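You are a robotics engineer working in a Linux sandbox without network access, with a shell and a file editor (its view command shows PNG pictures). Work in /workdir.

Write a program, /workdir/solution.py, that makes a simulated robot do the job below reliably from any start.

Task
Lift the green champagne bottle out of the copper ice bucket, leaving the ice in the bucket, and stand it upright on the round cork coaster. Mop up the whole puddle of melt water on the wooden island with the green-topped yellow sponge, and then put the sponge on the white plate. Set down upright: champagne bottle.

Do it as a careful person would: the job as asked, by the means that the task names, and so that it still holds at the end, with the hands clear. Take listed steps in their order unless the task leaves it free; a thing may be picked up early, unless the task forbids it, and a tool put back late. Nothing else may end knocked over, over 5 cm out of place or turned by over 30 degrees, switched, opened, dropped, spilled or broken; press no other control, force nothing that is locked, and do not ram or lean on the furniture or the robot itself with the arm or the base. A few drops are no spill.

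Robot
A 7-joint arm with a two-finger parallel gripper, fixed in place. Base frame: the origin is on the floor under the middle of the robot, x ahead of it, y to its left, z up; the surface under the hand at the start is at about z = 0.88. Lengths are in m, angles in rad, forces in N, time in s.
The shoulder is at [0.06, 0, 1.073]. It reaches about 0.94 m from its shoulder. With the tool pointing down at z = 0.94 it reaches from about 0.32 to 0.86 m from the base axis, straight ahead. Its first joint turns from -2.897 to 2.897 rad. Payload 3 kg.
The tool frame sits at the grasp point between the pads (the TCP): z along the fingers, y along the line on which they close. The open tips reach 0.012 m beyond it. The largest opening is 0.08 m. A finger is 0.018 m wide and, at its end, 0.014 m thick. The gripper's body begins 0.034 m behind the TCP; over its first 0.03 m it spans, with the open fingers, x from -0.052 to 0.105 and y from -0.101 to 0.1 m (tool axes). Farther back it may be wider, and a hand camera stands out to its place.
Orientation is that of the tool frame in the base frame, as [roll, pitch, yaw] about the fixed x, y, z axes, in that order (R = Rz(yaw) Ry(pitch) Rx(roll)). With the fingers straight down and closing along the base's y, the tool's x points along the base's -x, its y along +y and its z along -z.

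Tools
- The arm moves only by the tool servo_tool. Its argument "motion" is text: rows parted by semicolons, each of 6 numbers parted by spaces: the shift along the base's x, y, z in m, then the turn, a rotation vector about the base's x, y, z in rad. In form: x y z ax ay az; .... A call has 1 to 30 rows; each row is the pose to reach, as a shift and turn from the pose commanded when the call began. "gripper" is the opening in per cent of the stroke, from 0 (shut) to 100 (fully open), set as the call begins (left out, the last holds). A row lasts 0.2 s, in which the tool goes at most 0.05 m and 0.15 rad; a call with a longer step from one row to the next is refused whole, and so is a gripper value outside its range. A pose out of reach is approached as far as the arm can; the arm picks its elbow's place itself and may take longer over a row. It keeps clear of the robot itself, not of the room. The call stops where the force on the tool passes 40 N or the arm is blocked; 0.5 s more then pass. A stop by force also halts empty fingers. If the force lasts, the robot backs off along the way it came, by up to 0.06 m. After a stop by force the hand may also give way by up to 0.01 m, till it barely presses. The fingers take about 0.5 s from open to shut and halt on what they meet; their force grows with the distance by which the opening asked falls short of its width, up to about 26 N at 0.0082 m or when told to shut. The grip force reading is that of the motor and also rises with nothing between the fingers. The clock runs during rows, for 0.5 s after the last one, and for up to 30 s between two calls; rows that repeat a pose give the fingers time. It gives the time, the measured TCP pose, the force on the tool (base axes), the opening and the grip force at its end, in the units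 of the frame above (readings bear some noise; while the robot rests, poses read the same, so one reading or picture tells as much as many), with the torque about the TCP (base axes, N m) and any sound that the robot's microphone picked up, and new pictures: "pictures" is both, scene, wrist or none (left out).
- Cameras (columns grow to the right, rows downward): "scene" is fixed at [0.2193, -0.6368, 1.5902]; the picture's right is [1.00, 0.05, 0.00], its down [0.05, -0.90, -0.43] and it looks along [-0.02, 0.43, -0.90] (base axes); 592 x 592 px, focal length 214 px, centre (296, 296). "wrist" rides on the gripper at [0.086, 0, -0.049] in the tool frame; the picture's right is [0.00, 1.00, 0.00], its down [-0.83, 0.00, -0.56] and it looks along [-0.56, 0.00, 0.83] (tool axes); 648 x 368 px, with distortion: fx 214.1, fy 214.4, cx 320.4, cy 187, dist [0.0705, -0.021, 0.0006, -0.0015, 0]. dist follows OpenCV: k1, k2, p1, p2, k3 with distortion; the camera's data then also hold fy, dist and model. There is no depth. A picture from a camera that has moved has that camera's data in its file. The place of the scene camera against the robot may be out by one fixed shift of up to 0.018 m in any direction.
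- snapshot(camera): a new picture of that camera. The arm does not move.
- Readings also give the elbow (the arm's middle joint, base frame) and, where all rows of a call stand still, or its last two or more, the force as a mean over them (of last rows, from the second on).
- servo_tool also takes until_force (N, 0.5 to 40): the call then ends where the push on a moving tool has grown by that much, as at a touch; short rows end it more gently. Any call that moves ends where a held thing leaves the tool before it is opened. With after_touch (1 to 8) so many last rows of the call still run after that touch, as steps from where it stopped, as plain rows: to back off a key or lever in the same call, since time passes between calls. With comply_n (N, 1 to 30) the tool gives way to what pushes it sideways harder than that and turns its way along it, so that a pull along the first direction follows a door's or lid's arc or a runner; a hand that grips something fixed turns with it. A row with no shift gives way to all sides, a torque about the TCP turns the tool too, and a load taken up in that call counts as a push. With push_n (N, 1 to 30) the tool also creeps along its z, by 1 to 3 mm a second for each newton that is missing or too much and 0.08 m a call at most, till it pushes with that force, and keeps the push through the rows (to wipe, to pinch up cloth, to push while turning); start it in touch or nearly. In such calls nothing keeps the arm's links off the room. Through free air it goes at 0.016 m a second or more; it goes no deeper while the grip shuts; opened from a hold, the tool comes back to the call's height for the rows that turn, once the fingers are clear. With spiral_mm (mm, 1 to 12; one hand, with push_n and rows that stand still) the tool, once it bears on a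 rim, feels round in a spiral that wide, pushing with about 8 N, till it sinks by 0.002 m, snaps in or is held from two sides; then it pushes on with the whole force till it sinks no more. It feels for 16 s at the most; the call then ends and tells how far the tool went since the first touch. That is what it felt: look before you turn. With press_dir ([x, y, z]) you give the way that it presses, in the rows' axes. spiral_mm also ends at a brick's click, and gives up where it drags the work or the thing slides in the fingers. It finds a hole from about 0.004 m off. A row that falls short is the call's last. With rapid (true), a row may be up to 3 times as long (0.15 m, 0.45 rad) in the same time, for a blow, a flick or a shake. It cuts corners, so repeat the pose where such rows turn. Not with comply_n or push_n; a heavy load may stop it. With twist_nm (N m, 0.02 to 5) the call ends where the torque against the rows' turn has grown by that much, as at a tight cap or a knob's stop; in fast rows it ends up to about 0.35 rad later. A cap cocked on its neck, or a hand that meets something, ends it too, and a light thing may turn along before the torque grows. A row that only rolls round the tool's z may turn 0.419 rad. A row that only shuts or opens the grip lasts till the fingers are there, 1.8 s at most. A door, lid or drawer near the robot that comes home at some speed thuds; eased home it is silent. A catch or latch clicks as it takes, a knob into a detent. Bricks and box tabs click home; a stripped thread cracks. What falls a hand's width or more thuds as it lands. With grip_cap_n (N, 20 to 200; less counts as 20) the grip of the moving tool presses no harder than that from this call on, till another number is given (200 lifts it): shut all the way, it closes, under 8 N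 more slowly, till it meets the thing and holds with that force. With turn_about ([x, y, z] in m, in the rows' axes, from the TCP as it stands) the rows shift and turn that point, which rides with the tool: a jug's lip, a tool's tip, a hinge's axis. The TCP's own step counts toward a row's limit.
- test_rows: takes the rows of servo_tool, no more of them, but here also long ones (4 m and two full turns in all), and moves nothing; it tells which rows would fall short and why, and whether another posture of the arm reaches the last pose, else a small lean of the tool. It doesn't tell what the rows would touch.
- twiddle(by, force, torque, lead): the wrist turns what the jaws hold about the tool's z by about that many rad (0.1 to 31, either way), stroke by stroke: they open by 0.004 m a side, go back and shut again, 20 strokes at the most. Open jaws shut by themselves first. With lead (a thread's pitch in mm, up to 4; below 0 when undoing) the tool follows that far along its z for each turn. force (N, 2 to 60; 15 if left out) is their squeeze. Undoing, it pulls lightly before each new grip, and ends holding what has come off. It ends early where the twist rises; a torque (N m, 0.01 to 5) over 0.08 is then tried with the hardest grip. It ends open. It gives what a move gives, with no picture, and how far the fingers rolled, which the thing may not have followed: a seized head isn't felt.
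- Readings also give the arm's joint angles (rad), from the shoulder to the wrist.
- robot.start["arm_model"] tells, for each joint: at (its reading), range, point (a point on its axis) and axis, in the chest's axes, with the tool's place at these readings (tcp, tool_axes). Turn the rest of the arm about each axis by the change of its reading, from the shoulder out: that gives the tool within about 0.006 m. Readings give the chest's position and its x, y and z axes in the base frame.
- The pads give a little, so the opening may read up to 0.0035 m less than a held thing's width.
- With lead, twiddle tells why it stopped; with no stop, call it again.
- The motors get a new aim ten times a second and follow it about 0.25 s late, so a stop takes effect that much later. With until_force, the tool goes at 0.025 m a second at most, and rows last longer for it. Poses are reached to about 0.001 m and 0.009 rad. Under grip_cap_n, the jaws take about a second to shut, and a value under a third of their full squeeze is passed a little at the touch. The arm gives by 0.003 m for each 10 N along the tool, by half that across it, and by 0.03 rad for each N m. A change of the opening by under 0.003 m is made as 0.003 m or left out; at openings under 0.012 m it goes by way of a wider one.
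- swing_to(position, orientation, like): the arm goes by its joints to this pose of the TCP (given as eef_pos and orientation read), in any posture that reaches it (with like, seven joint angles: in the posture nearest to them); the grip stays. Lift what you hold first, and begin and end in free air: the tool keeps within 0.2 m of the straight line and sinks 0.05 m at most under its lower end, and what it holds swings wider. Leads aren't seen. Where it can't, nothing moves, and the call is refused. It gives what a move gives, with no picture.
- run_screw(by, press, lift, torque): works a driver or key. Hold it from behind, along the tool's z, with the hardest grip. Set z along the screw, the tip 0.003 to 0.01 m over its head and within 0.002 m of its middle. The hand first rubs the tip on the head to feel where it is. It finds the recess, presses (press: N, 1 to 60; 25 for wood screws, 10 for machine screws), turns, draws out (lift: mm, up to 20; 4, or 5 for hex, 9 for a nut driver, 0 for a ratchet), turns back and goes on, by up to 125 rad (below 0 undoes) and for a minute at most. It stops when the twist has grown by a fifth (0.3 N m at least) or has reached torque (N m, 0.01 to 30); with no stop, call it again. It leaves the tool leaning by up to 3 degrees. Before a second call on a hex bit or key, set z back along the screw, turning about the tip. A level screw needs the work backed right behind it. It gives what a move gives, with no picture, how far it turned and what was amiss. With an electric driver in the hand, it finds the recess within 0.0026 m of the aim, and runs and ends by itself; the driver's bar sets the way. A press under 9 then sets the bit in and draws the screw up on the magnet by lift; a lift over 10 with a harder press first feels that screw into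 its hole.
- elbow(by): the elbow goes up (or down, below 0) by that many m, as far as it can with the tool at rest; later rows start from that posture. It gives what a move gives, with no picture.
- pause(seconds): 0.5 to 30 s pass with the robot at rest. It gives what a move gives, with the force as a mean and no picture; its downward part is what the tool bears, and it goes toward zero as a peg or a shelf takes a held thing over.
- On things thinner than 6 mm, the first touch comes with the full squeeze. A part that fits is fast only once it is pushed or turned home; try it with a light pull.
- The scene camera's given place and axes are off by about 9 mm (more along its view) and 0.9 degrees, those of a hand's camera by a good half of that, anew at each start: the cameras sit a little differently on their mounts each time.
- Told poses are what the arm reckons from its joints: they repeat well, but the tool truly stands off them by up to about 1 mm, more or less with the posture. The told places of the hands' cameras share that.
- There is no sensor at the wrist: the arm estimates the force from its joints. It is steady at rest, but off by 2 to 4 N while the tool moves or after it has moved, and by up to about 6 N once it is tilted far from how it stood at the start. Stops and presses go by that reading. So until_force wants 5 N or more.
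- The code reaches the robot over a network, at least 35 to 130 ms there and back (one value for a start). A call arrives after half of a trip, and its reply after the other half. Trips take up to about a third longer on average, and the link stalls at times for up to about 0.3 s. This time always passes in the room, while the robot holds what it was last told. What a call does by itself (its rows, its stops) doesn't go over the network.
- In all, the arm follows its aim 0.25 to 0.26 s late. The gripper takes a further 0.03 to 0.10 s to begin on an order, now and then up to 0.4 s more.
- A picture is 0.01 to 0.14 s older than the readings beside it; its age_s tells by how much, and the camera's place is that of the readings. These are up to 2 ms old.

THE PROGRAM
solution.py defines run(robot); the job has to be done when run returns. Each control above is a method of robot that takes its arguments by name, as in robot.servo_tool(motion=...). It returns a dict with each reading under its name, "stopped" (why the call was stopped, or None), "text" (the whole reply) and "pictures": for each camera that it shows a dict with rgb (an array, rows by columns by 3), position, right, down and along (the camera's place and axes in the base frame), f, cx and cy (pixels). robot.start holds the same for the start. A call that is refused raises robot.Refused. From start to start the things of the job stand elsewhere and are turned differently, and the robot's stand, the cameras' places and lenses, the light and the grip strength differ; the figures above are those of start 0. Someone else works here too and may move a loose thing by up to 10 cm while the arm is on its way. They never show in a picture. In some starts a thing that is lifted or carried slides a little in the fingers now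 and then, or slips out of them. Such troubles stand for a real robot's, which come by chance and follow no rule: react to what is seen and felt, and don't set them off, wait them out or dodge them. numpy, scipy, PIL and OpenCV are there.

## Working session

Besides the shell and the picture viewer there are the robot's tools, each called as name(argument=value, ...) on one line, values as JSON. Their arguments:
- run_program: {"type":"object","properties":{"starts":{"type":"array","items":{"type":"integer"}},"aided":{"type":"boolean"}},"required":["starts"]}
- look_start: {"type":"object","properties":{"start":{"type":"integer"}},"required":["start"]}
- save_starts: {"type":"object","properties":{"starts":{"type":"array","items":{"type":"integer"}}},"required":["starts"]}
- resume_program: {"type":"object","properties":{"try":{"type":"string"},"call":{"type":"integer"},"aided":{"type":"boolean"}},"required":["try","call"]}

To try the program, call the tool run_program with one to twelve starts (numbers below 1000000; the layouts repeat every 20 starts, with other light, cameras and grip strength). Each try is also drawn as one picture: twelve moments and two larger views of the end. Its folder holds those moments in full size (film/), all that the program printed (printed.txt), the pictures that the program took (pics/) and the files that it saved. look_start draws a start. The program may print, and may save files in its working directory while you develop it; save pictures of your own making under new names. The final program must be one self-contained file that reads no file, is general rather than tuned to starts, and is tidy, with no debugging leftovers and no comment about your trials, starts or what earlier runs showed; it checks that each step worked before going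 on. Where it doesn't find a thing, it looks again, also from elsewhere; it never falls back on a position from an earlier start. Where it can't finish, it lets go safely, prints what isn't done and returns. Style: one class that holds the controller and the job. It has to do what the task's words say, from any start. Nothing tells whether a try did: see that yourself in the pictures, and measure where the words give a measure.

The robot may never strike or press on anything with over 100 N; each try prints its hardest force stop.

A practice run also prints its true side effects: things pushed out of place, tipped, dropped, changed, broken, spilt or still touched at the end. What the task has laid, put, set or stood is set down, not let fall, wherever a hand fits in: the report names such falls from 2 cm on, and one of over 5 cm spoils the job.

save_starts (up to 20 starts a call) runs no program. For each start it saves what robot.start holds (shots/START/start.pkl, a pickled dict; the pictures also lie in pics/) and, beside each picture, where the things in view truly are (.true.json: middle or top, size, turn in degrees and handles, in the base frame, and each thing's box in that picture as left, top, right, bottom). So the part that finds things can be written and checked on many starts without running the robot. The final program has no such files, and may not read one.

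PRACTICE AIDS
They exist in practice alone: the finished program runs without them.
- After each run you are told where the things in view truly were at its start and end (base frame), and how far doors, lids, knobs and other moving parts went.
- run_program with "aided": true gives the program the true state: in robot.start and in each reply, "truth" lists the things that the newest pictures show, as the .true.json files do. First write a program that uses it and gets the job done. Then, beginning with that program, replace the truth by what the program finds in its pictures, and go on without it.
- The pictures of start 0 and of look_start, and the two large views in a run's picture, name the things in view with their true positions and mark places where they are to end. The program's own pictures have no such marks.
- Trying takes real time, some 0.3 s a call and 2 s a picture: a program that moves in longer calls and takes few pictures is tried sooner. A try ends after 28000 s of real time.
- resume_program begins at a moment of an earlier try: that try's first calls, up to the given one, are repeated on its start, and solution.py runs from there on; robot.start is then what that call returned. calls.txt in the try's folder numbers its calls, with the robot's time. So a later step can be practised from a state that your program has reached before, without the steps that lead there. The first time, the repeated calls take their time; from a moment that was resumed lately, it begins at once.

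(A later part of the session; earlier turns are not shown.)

View /workdir/runs/002_start2/film.png

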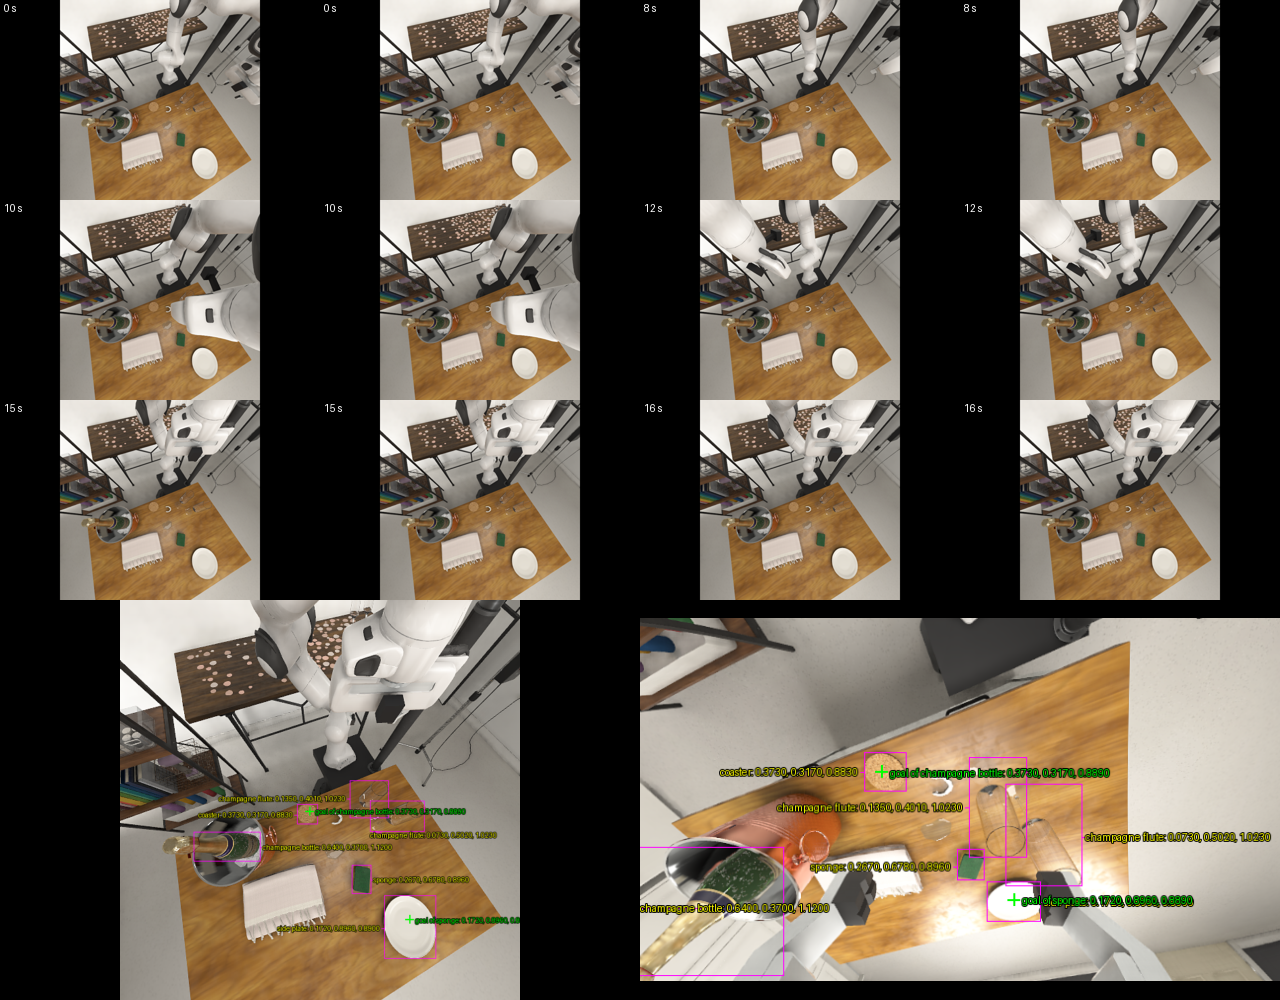

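```bash
cd /workdir; cat > mont.py <<'E'
import sys,numpy as np
from PIL import Image
out,cols=sys.argv[1],int(sys.argv[2])
ims=[np.array(Image.open(f).convert('RGB')) for f in sys.argv[3:]]
H=max(i.shape[0] for i in ims);W=max(i.shape[1] for i in ims)
ims=[np.pad(i,((0,H-i.shape[0]),(0,W-i.shape[1]),(0,0))) for i in ims]
while len(ims)%cols: ims.append(ims[0]*0)
Image.fromarray(np.vstack([np.hstack(ims[i:i+cols]) for i in range(0,len(ims),cols)])).save(out)
E
python mont.py pics/a.png 2 runs/002_start0/pics/0{04,06,08,10}_wrist.png
python -c "
import pickle
for s in range(20): print(s,pickle.load(open(f'shots/{s}/start.pkl','rb'))['joint angles'])"
```

```text
0 [-0.421, -0.197, -0.089, 1.696, -0.016, 1.642, -0.51]
1 [0.201, -0.162, 0.026, 1.632, 0.003, 1.672, 0.225]
2 [1.063, -0.255, 0.648, 1.883, 0.154, 1.464, 1.679]
3 [0.817, -0.335, 0.044, 1.962, 0.016, 1.515, 0.859]
4 [0.033, -0.492, 0.075, 1.997, 0.035, 1.637, 0.101]
5 [0.738, -0.663, 0.084, 2.222, 0.052, 1.583, 0.805]
6 [0.213, -0.534, 0.082, 2.091, 0.042, 1.585, 0.284]
7 [-0.419, -0.529, -0.382, 2.089, -0.19, 1.55, -0.749]
8 [1.162, -0.466, 0.077, 1.96, 0.035, 1.648, 1.234]
9 [0.384, -0.175, 0.04, 1.566, 0.007, 1.752, 0.424]
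10 [1.141, -0.183, 0.298, 1.557, 0.052, 1.759, 1.445]
11 [-0.068, -0.541, -0.094, 2.032, -0.049, 1.651, -0.152]
12 [1.03, -0.309, 0.618, 1.929, 0.178, 1.468, 1.606]
13 [0.681, -0.244, 0.044, 1.738, 0.01, 1.648, 0.723]
14 [0.838, -0.604, 0.119, 2.026, 0.068, 1.716, 0.944]
15 [0.579, -0.52, 0.086, 1.946, 0.042, 1.712, 0.66]
16 [1.152, -0.138, 0.019, 1.669, 0.003, 1.613, 1.173]
17 [1.161, -0.501, 0.25, 1.834, 0.122, 1.792, 1.407]
18 [0.883, -0.443, 0.682, 1.897, 0.274, 1.597, 1.524]
19 [0.592, -0.307, 0.061, 1.714, 0.019, 1.735, 0.651]
```

View /workdir/pics/a.png

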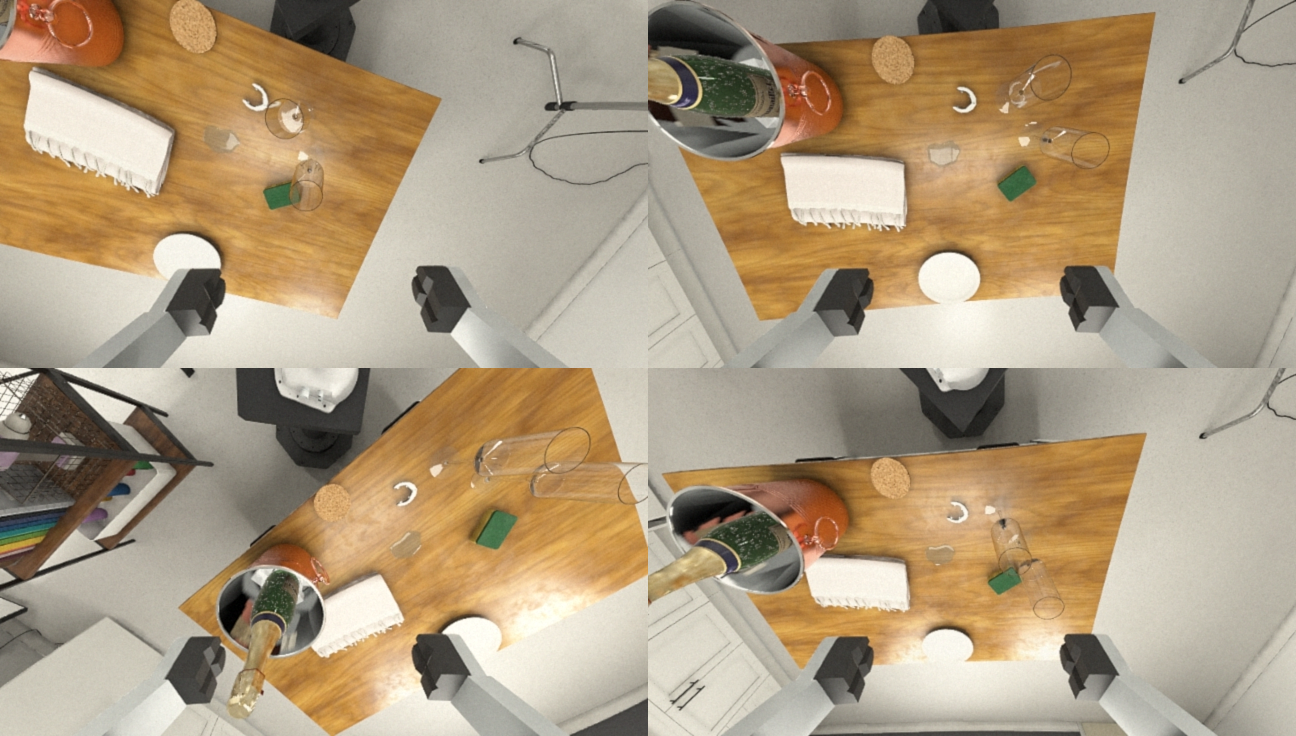

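```bash
cd /workdir; cat > kin.py <<'E'
import numpy as np,pickle
from scipy.spatial.transform import Rotation as Rot
def load(s): return pickle.load(open(f'/workdir/shots/{s}/start.pkl','rb'))
class Kin:
    def __init__(s,st):
        m=st['arm_model']; c=np.array(st['chest position'])
        s.q0=np.array(m['at']); s.lim=np.array(m['range']); s.P=np.array(m['point'])+c; s.A=np.array(m['axis']); s.A/=np.linalg.norm(s.A,axis=1)[:,None]
        s.tcp=np.array(m['tcp'])+c; s.R=Rot.from_matrix(np.array(m['tool_axes']).T).as_matrix()
    def fk(s,q):
        R=np.eye(3);t=np.zeros(3);P=[];A=[]
        for i in range(7):
            P.append(R@s.P[i]+t);A.append(R@s.A[i])
            r=Rot.from_rotvec(s.A[i]*(q[i]-s.q0[i])).as_matrix(); t=t+R@(s.P[i]-r@s.P[i]); R=R@r
        p=R@s.tcp+t;P=np.array(P);A=np.array(A)
        return p,R@s.R,np.vstack([np.cross(A,p-P).T,A.T]),P
    def ik(s,q,p,R,n=20):
        q=np.array(q,float)
        for _ in range(n):
            p0,R0,J,_=s.fk(q); e=np.r_[p-p0,Rot.from_matrix(R@R0.T).as_rotvec()]
            q=q+J.T@np.linalg.solve(J@J.T+1e-4*np.eye(6),e)
        return q
E
cat > t1.py <<'E'
from kin import *
np.set_printoptions(precision=3,suppress=True,linewidth=150)
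def ray(s,u,v):
    c=load(s)['pictures']['scene']; d=c['along']+(u-296)/c['f']*c['right']+(v-296)/c['f']*c['down']; return c['position'],d/np.linalg.norm(d)
def tri(L):
    A=0;b=0
    for x in L:
        o,d=ray(*x);M=np.eye(3)-np.outer(d,d);A=A+M;b=b+M@o
    return np.linalg.solve(A,b)
print(tri([(11,493,476),(7,496,538),(1,453,505),(12,128,370),(15,451,343)]))
print(tri([(11,553,88),(17,180,222)]))
for s in (0,2):
    st=load(s);K=Kin(st);q=K.q0
    log=pickle.load(open(f'runs/002_start{s}/log.pkl','rb'))
    for poses,r in log:
        off=np.array(r['eef_pos'])-poses[-1][0]
        for p,R in poses: q=K.ik(q,p+off,R.as_matrix())
        print(q,'\n',np.array(r['joint angles']),K.fk(r['joint angles'])[0]-r['eef_pos']); q=np.array(r['joint angles'])
print(K.fk(np.zeros(7)))
E
python t1.py
```

```text
[-0.18   0.176  0.781]
[-0.127  0.125  1.589]
[-0.436  0.128 -0.107  0.859  0.018  2.156 -0.533] 
 [-0.429  0.126 -0.115  0.86   0.019  2.154 -0.534] [-0.     0.     0.001]
[-0.364  0.012 -0.094  1.066  0.001  2.314 -0.001] 
 [-0.365  0.012 -0.096  1.066  0.005  2.313  0.   ] [ 0. -0. -0.]
[-0.881  0.407 -0.082  0.467  0.111  2.564  0.18 ] 
 [-0.77   0.421 -0.272  0.445  0.12   2.564 -0.089] [-0. -0.  0.]
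[-1.689  0.756 -0.036 -0.487  0.463  3.12   0.4  ] 
 [-0.969 -0.354 -0.386  1.436 -0.136  2.264  0.066] [ 0. -0.  0.]
[-0.808 -0.616  0.019  1.697  0.044  2.157  0.287] 
 [-0.74  -0.618  0.012  1.698 -0.023  2.152  0.12 ] [-0.    -0.     0.001]
[ 1.055 -0.095  0.688  1.384  0.062  1.83   1.757] 
 [ 2.782 -0.12  -0.885  1.386 -0.096  1.833  1.876] [ 0.001 -0.    -0.001]
[ 3.051 -0.365 -0.945  1.533 -0.234  2.06   0.27 ] 
 [ 2.655 -0.239 -0.689  1.539 -0.122  2.033  0.14 ] [-0.001 -0.     0.   ]
[ 1.971  0.43  -1.159  0.981  0.347  2.239 -0.244] 
 [ 1.897  0.367 -0.988  0.993  0.269  2.215 -0.188] [-0.  0. -0.]
[ 1.956 -0.423 -0.989  1.53  -0.282  2.075  0.324] 
 [ 1.923 -0.4   -0.977  1.529 -0.262  2.072  0.305] [-0.001  0.001  0.   ]
[ 1.989 -0.738 -0.416  1.948 -0.25   1.968  0.38 ] 
 [ 2.    -0.742 -0.421  1.95  -0.255  1.969  0.384] [ 0.     0.    -0.001]
(array([-0.028,  0.   ,  1.98 ]), array([[ 1., -0., -0.],
       [ 0.,  1.,  0.],
       [ 0., -0.,  1.]]), array([[-0.   ,  0.907, -0.   ,  0.591, -0.   ,  0.207, -0.   ],
       [-0.088,  0.   , -0.088,  0.   , -0.088,  0.   ,  0.   ],
       [ 0.   ,  0.088,  0.   ,  0.17 ,  0.   ,  0.088, -0.   ],
       [ 0.   , -0.   ,  0.   , -0.   , -0.   , -0.   , -0.   ],
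       [ 0.   ,  1.   ,  0.   ,  1.   ,  0.   ,  1.   ,  0.   ],
       [ 1.   ,  0.   ,  1.   , -0.   ,  1.   , -0.   ,  1.   ]]), array([[ 0.06 ,  0.   ,  1.073],
       [ 0.06 ,  0.   ,  1.073],
       [ 0.06 ,  0.   ,  1.389],
       [ 0.143,  0.   ,  1.389],
       [ 0.06 ,  0.   ,  1.773],
       [ 0.06 ,  0.   ,  1.773],
       [-0.028,  0.   ,  1.88 ]]))
```

```bash
cd /workdir; cat > t2.py <<'E'
from kin import *
import json
np.set_printoptions(precision=3,suppress=True,linewidth=150)
def isl(s,u,v,z):
    c=load(s)['pictures']['scene']; d=c['along']+(u-296)/c['f']*c['right']+(v-296)/c['f']*c['down']; p=c['position']+d*(z-c['position'][2])/d[2]
    b=json.load(open(f'shots/{s}/pics/000_scene.true.json'))['things'][0]; a=np.radians(b['yaw']-90); R=np.array([[np.cos(a),-np.sin(a)],[np.sin(a),np.cos(a)]])
    return R.T@(p[:2]-b['centre'][:2])
print('shelf',isl(6,296,292,0),isl(6,321,273,0),isl(15,300,256,0),isl(15,331,229,0),isl(13,306,210,0),isl(16,298,235,0))
print('island',isl(12,211,155,.88),isl(12,493,246,.88),isl(12,112,332,.88),isl(13,206,165,.88))
print('lightstand',isl(5,505,320,0.1),isl(12,60,325,0.1))
E
python t2.py
cat > solution.py <<'E'
import numpy as np, pickle
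from scipy.spatial.transform import Rotation as Rot
E
sed -n '/^class Kin/,$p' kin.py >> solution.py
cat >> solution.py <<'E'
def run(robot):
    K=Kin(robot.start); np.set_printoptions(precision=3,suppress=True,linewidth=150)
    def sw(q):
        p,R,_,P=K.fk(q)
        try:
            r=robot.swing_to(position=[float(x) for x in p],orientation=[float(x) for x in Rot.from_matrix(R).as_euler('xyz')],like=list(q))
            print(np.array(q),p,'\n',np.array(r['joint angles']),r['eef_pos'],r['time_s'],r['stopped'],r['ft_force'],[k for k in r if k not in robot.start])
        except robot.Refused as e: print('refused',q,p,e)
    sw([0.3,-.4,0,1.5,0,2.1,0.])
    sw([0.3,-.4,0,1.5,0,2.1,-3.1])
    sw([0.8,-.5,-.4,1.5,0,1.5,-3.1])
    robot.snapshot(camera='scene')
    sw([0.,-.5,0,1.7,1.5,1.5,-2.])
    robot.snapshot(camera='scene')
    sw([-.5,-.5,0,1.8,2.5,1.2,-1.])
    robot.snapshot(camera='scene')
    sw([.5,-.5,0,1.8,-2.5,1.2,1.])
    sw([1.5,-.5,0,1.8,2.5,1.2,-1.])
    sw([.3,-.5,0,1.8,2.5,1.2,-1.])
    sw([.3,-.5,0,1.8,2.5,1.2,-1.05])
    sw([.3,-.3,0,1.6,1.57,2.7,-1.57])
    robot.snapshot(camera='wrist')
    robot.snapshot(camera='scene')
E
```

```text
shelf [-0.625 -0.261] [-0.957 -0.232] [-0.63  -0.239] [-1.037 -0.267] [-0.585 -0.273] [-0.98  -0.279]
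island [0.671 0.869] [ 0.692 -0.335] [-0.13   0.852] [-0.113 -0.397]
lightstand [-0.475  1.963] [-0.468  1.911]
```

run_program(starts=[19], aided=true)

```text
start 19: the program ran to its end; ended at 34 s after 15 calls; force stops 0; side effects: none; picture: runs/003_start19/film.png
truly, at the start (base frame, m): champagne bottle middle [0.37, -0.39, 1.12], turned 90.0 degrees; coaster middle [0.307, -0.137, 0.883], turned 23.0 degrees; sponge middle [0.702, 0.253, 0.896]; side plate middle [0.939, -0.099, 0.89], turned -65.0 degrees; champagne flute middle [0.502, 0.177, 1.023], turned 90.0 degrees; champagne flute middle [0.401, 0.115, 1.023], turned 90.0 degrees
truly, at the end (base frame, m): champagne bottle middle [0.37, -0.39, 1.12], turned 90.0 degrees; coaster middle [0.307, -0.137, 0.883], turned 23.0 degrees; sponge middle [0.702, 0.253, 0.896]; side plate middle [0.939, -0.099, 0.89], turned -65.0 degrees
[ 0.3 -0.4  0.   1.5  0.   2.1  0. ] [0.379 0.099 1.432] 
 [ 0.293 -0.4    0.003  1.497  0.003  2.101 -0.002] [0.3785, 0.0983, 1.4327] 1.6 None [0.2, -0.3, 0.9] []
[ 0.3 -0.4  0.   1.5  0.   2.1 -3.1] [0.379 0.098 1.432] 
 [ 0.34  -0.398 -0.026  1.497 -0.009  2.103 -3.087] [0.3787, 0.0981, 1.4322] 6.5 None [2.1, -0.2, 2.8] []
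[ 0.8 -0.5 -0.4  1.5  0.   1.5 -3.1] [0.467 0.097 1.532] 
 [ 0.798 -0.497 -0.398  1.497 -0.003  1.504 -3.101] [0.4675, 0.0976, 1.5318] 8.1 None [0.1, -2.1, 0.2] []
[ 0.  -0.5  0.   1.7  1.5  1.5 -2. ] [0.409 0.2   1.63 ] 
 [ 0.012 -0.501 -0.005  1.7    1.496  1.492 -1.997] [0.4092, 0.1998, 1.6303] 10.8 None [4.1, -4.4, 0.3] []
[-0.5 -0.5  0.   1.8  2.5  1.2 -1. ] [ 0.444 -0.1    1.738] 
 [-0.504 -0.501  0.002  1.801  2.498  1.203 -0.995] [0.4444, -0.1001, 1.7384] 13.0 None [8.2, -1.6, 3.2] []
[ 0.5 -0.5  0.   1.8 -2.5  1.2  1. ] [0.445 0.1   1.738] 
 [ 0.452 -0.501  0.028  1.796 -2.484  1.182  1.012] [0.4447, 0.1001, 1.7391] 20.5 None [6.7, -2.1, 3.9] []
[ 1.5 -0.5  0.   1.8  2.5  1.2 -1. ] [-0.009  0.391  1.738] 
 [ 1.47  -0.501  0.021  1.803  2.51   1.203 -0.99 ] [-0.009, 0.3918, 1.738] 28.1 None [8.1, -2.7, 1.6] []
[ 0.3 -0.5  0.   1.8  2.5  1.2 -1. ] [0.4   0.206 1.738] 
 [ 0.307 -0.501 -0.005  1.801  2.499  1.199 -1.   ] [0.4004, 0.2054, 1.7383] 30.7 None [6.6, -2.1, 1.9] []
[ 0.3  -0.5   0.    1.8   2.5   1.2  -1.05] [0.4   0.206 1.738] 
 [ 0.3   -0.501 -0.002  1.801  2.498  1.201 -1.045] [0.4003, 0.2056, 1.7382] 31.5 None [7.3, -2.8, 1.2] []
[ 0.3  -0.3   0.    1.6   1.57  2.7  -1.57] [0.191 0.216 1.541] 
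 [ 0.333 -0.3   -0.024  1.6    1.559  2.693 -1.574] [0.1912, 0.2161, 1.5414] 34.2 None [4.5, 0.5, 0.7] []
```

```bash
cd /workdir; ls runs/003_start19/pics/*.png; python mont.py pics/a.png 2 runs/003_start19/pics/0{04,06,15}_scene.png runs/003_start19/pics/014_wrist.png
```

```text
runs/003_start19/pics/000_scene.png
runs/003_start19/pics/000_wrist.png
runs/003_start19/pics/005_scene.png
runs/003_start19/pics/007_scene.png
runs/003_start19/pics/009_scene.png
runs/003_start19/pics/018_wrist.png
runs/003_start19/pics/019_scene.pngTraceback (most recent call last):
  File "/workdir/mont.py", line 4, in <module>
    ims=[np.array(Image.open(f).convert('RGB')) for f in sys.argv[3:]]
                  ~~~~~~~~~~^^^
    fp = builtins.open(filename, "rb")
FileNotFoundError: [Errno 2] No such file or directory: 'runs/003_start19/pics/004_scene.png'
```

View /workdir/pics/a.png

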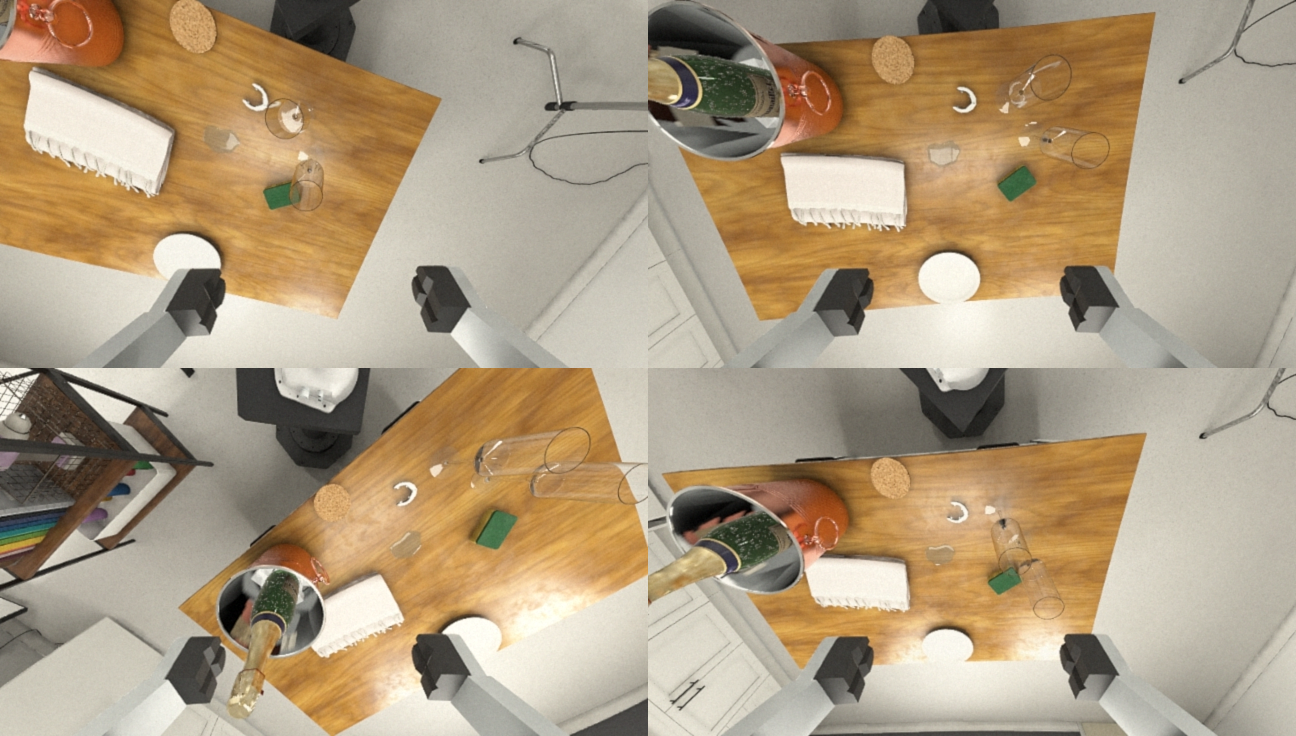

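```bash
mkdir -p /workdir/src; cd /workdir; cat > src/a_head.py <<'E'
"""Stand the champagne bottle on the coaster, mop up the puddle, put the sponge on the plate."""
from types import SimpleNamespace

import cv2
import numpy as np
from scipy import ndimage, optimize
from scipy.spatial.transform import Rotation

UP = np.array([0.0, 0.0, 1.0])
TABLE_Z = 0.88

# Balls that cover the arm when it points straight up: joint, x, y, z from the shoulder, radius.
ARM_BALLS = np.array([
    (1, 0, .07, 0, .06), (1, 0, .02, .08, .06), (1, 0, 0, .16, .06),
    (2, 0, 0, .23, .06), (2, .04, .03, .28, .062), (2, .0825, .055, .316, .062),
    (3, .0825, -.055, .316, .062), (3, .04, -.03, .36, .062), (3, 0, 0, .41, .06),
    (4, 0, 0, .48, .06), (4, 0, .04, .54, .052), (4, 0, .08, .595, .042), (4, 0, .09, .645, .045),
    (4, 0, .08, .70, .06), (4, 0, .03, .70, .058),
    (5, 0, -.01, .70, .056), (5, -.045, 0, .69, .052), (5, -.088, 0, .66, .052),
    (5, -.088, 0, .72, .052), (6, -.088, 0, .775, .052)])
# Balls that cover the hand and its camera, in the tool frame: x, y, z, radius.
HAND_BALLS = np.array(
    [(0, y, z, r) for y in (-.078, -.04, 0, .04, .078) for z, r in ((-.058, .031), (-.1, .037))]
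    + [(-.03, y, -.085, .026) for y in (-.06, .06)]
    + [(.094, 0, -.06, .034), (.06, 0, -.09, .026)]
    + [(0, y, z, r) for y in (-.048, .048) for z, r in ((-.02, .017), (.002, .013))])
E
cat > src/c_arm.py <<'E'

    # ------------------------------------------------------------------ arm model

    def load_arm(self, start):
        """Restate the arm's model for all joints at zero, where the covering balls are known."""
        model, chest = start["arm_model"], np.array(start["chest position"])
        self.limits = np.array(model["range"])
        self.pivots = np.array(model["point"]) + chest
        self.axes = self.unit(np.array(model["axis"]))
        self.tcp0 = np.array(model["tcp"]) + chest
        self.rot0 = Rotation.from_matrix(np.array(model["tool_axes"]).T).as_matrix()
        zero = self.forward(-np.array(model["at"]))
        self.pivots, self.axes = zero.pivots[0], zero.axes[0]
        self.tcp0, self.rot0 = zero.pos[0], zero.rot[0]
        self.shoulder = self.pivots[0]
        self.ball_joint = np.r_[ARM_BALLS[:, 0], [6] * len(HAND_BALLS)].astype(int)
        self.ball_at = np.vstack([ARM_BALLS[:, 1:4] + self.shoulder,
                                  HAND_BALLS[:, :3] @ self.rot0.T + self.tcp0])
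        self.ball_radius = np.r_[ARM_BALLS[:, 4], HAND_BALLS[:, 3]]

    def forward(self, joints):
        """Tool poses, joint axes and link motions for a batch of postures."""
        joints = np.atleast_2d(joints)
        turn, shift = np.tile(np.eye(3), (len(joints), 1, 1)), np.zeros((len(joints), 3))
        pivots, axes, turns, shifts = [], [], [], []
        for pivot, axis, angle in zip(self.pivots, self.axes, joints.T[:, :, None, None]):
            pivots.append(turn @ pivot + shift)
            axes.append(turn @ axis)
            cross = np.array([[0, -axis[2], axis[1]], [axis[2], 0, -axis[0]], [-axis[1], axis[0], 0]])
            turn = turn @ (np.eye(3) + np.sin(angle) * cross + (1 - np.cos(angle)) * (cross @ cross))
            shift = pivots[-1] - turn @ pivot
            turns.append(turn)
            shifts.append(shift)
        return SimpleNamespace(pos=turn @ self.tcp0 + shift, rot=turn @ self.rot0,
                               pivots=np.stack(pivots, 1), axes=np.stack(axes, 1),
                               turns=np.stack(turns, 1), shifts=np.stack(shifts, 1))

    def balls(self, arm):
        return (np.einsum("nbij,bj->nbi", arm.turns[:, self.ball_joint], self.ball_at)
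                + arm.shifts[:, self.ball_joint])
E
cat > t3.py <<'E'
import json
from kin import load
exec(open('src/a_head.py').read()+'''
class J:
    @staticmethod
    def unit(v): return v/np.linalg.norm(v,axis=-1,keepdims=True)
'''+open('src/c_arm.py').read())
j=J(); j.load_arm(load(19))
out=[]
for n,q in [('000',load(19)['joint angles']),('005',[ 0.798,-0.497,-0.398,1.497,-0.003,1.504,-3.101]),('007',[0.012,-0.501,-0.005,1.7,1.496,1.492,-1.997]),('019',[0.333,-0.3,-0.024,1.6,1.559,2.693,-1.574])]:
    im=cv2.imread(f'runs/003_start19/pics/{n}_scene.png'); c=json.load(open(f'runs/003_start19/pics/{n}_scene.json'))
    m=np.zeros(im.shape[:2],np.uint8); S=j.unit(np.random.randn(500,3))
    for b,r in zip(j.balls(j.forward(q))[0],j.ball_radius):
        P=b+r*S-c['position']; z=P@c['along']; uv=296+c['f']*np.c_[P@c['right'],P@c['down']]/z[:,None]
        cv2.fillConvexPoly(m,cv2.convexHull(uv.astype(np.int32)),1)
    cv2.drawContours(im,cv2.findContours(m,cv2.RETR_LIST,1)[0],-1,(0,0,255),1); out.append(im[:400])
w=cv2.imread('runs/003_start19/pics/018_wrist.png')
cv2.imwrite('pics/a.png',np.vstack([np.hstack(out[:2]),np.hstack(out[2:]),np.pad(w,((0,0),(0,1184-648),(0,0)))]))
E
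python t3.py; cat runs/003_start19/pics/018_wrist.json
```

```text
{"position": [0.261, 0.2153, 1.4705], "right": [-0.1253, -0.9851, -0.1176], "down": [0.3261, -0.1528, 0.9329], "along": [-0.937, 0.0785, 0.3404], "f": 214.1, "cx": 320.4, "cy": 187.0, "fy": 214.4, "dist": [0.0705, -0.021, 0.0006, -0.0015, 0], "model": "radial", "age_s": 0.025}
```

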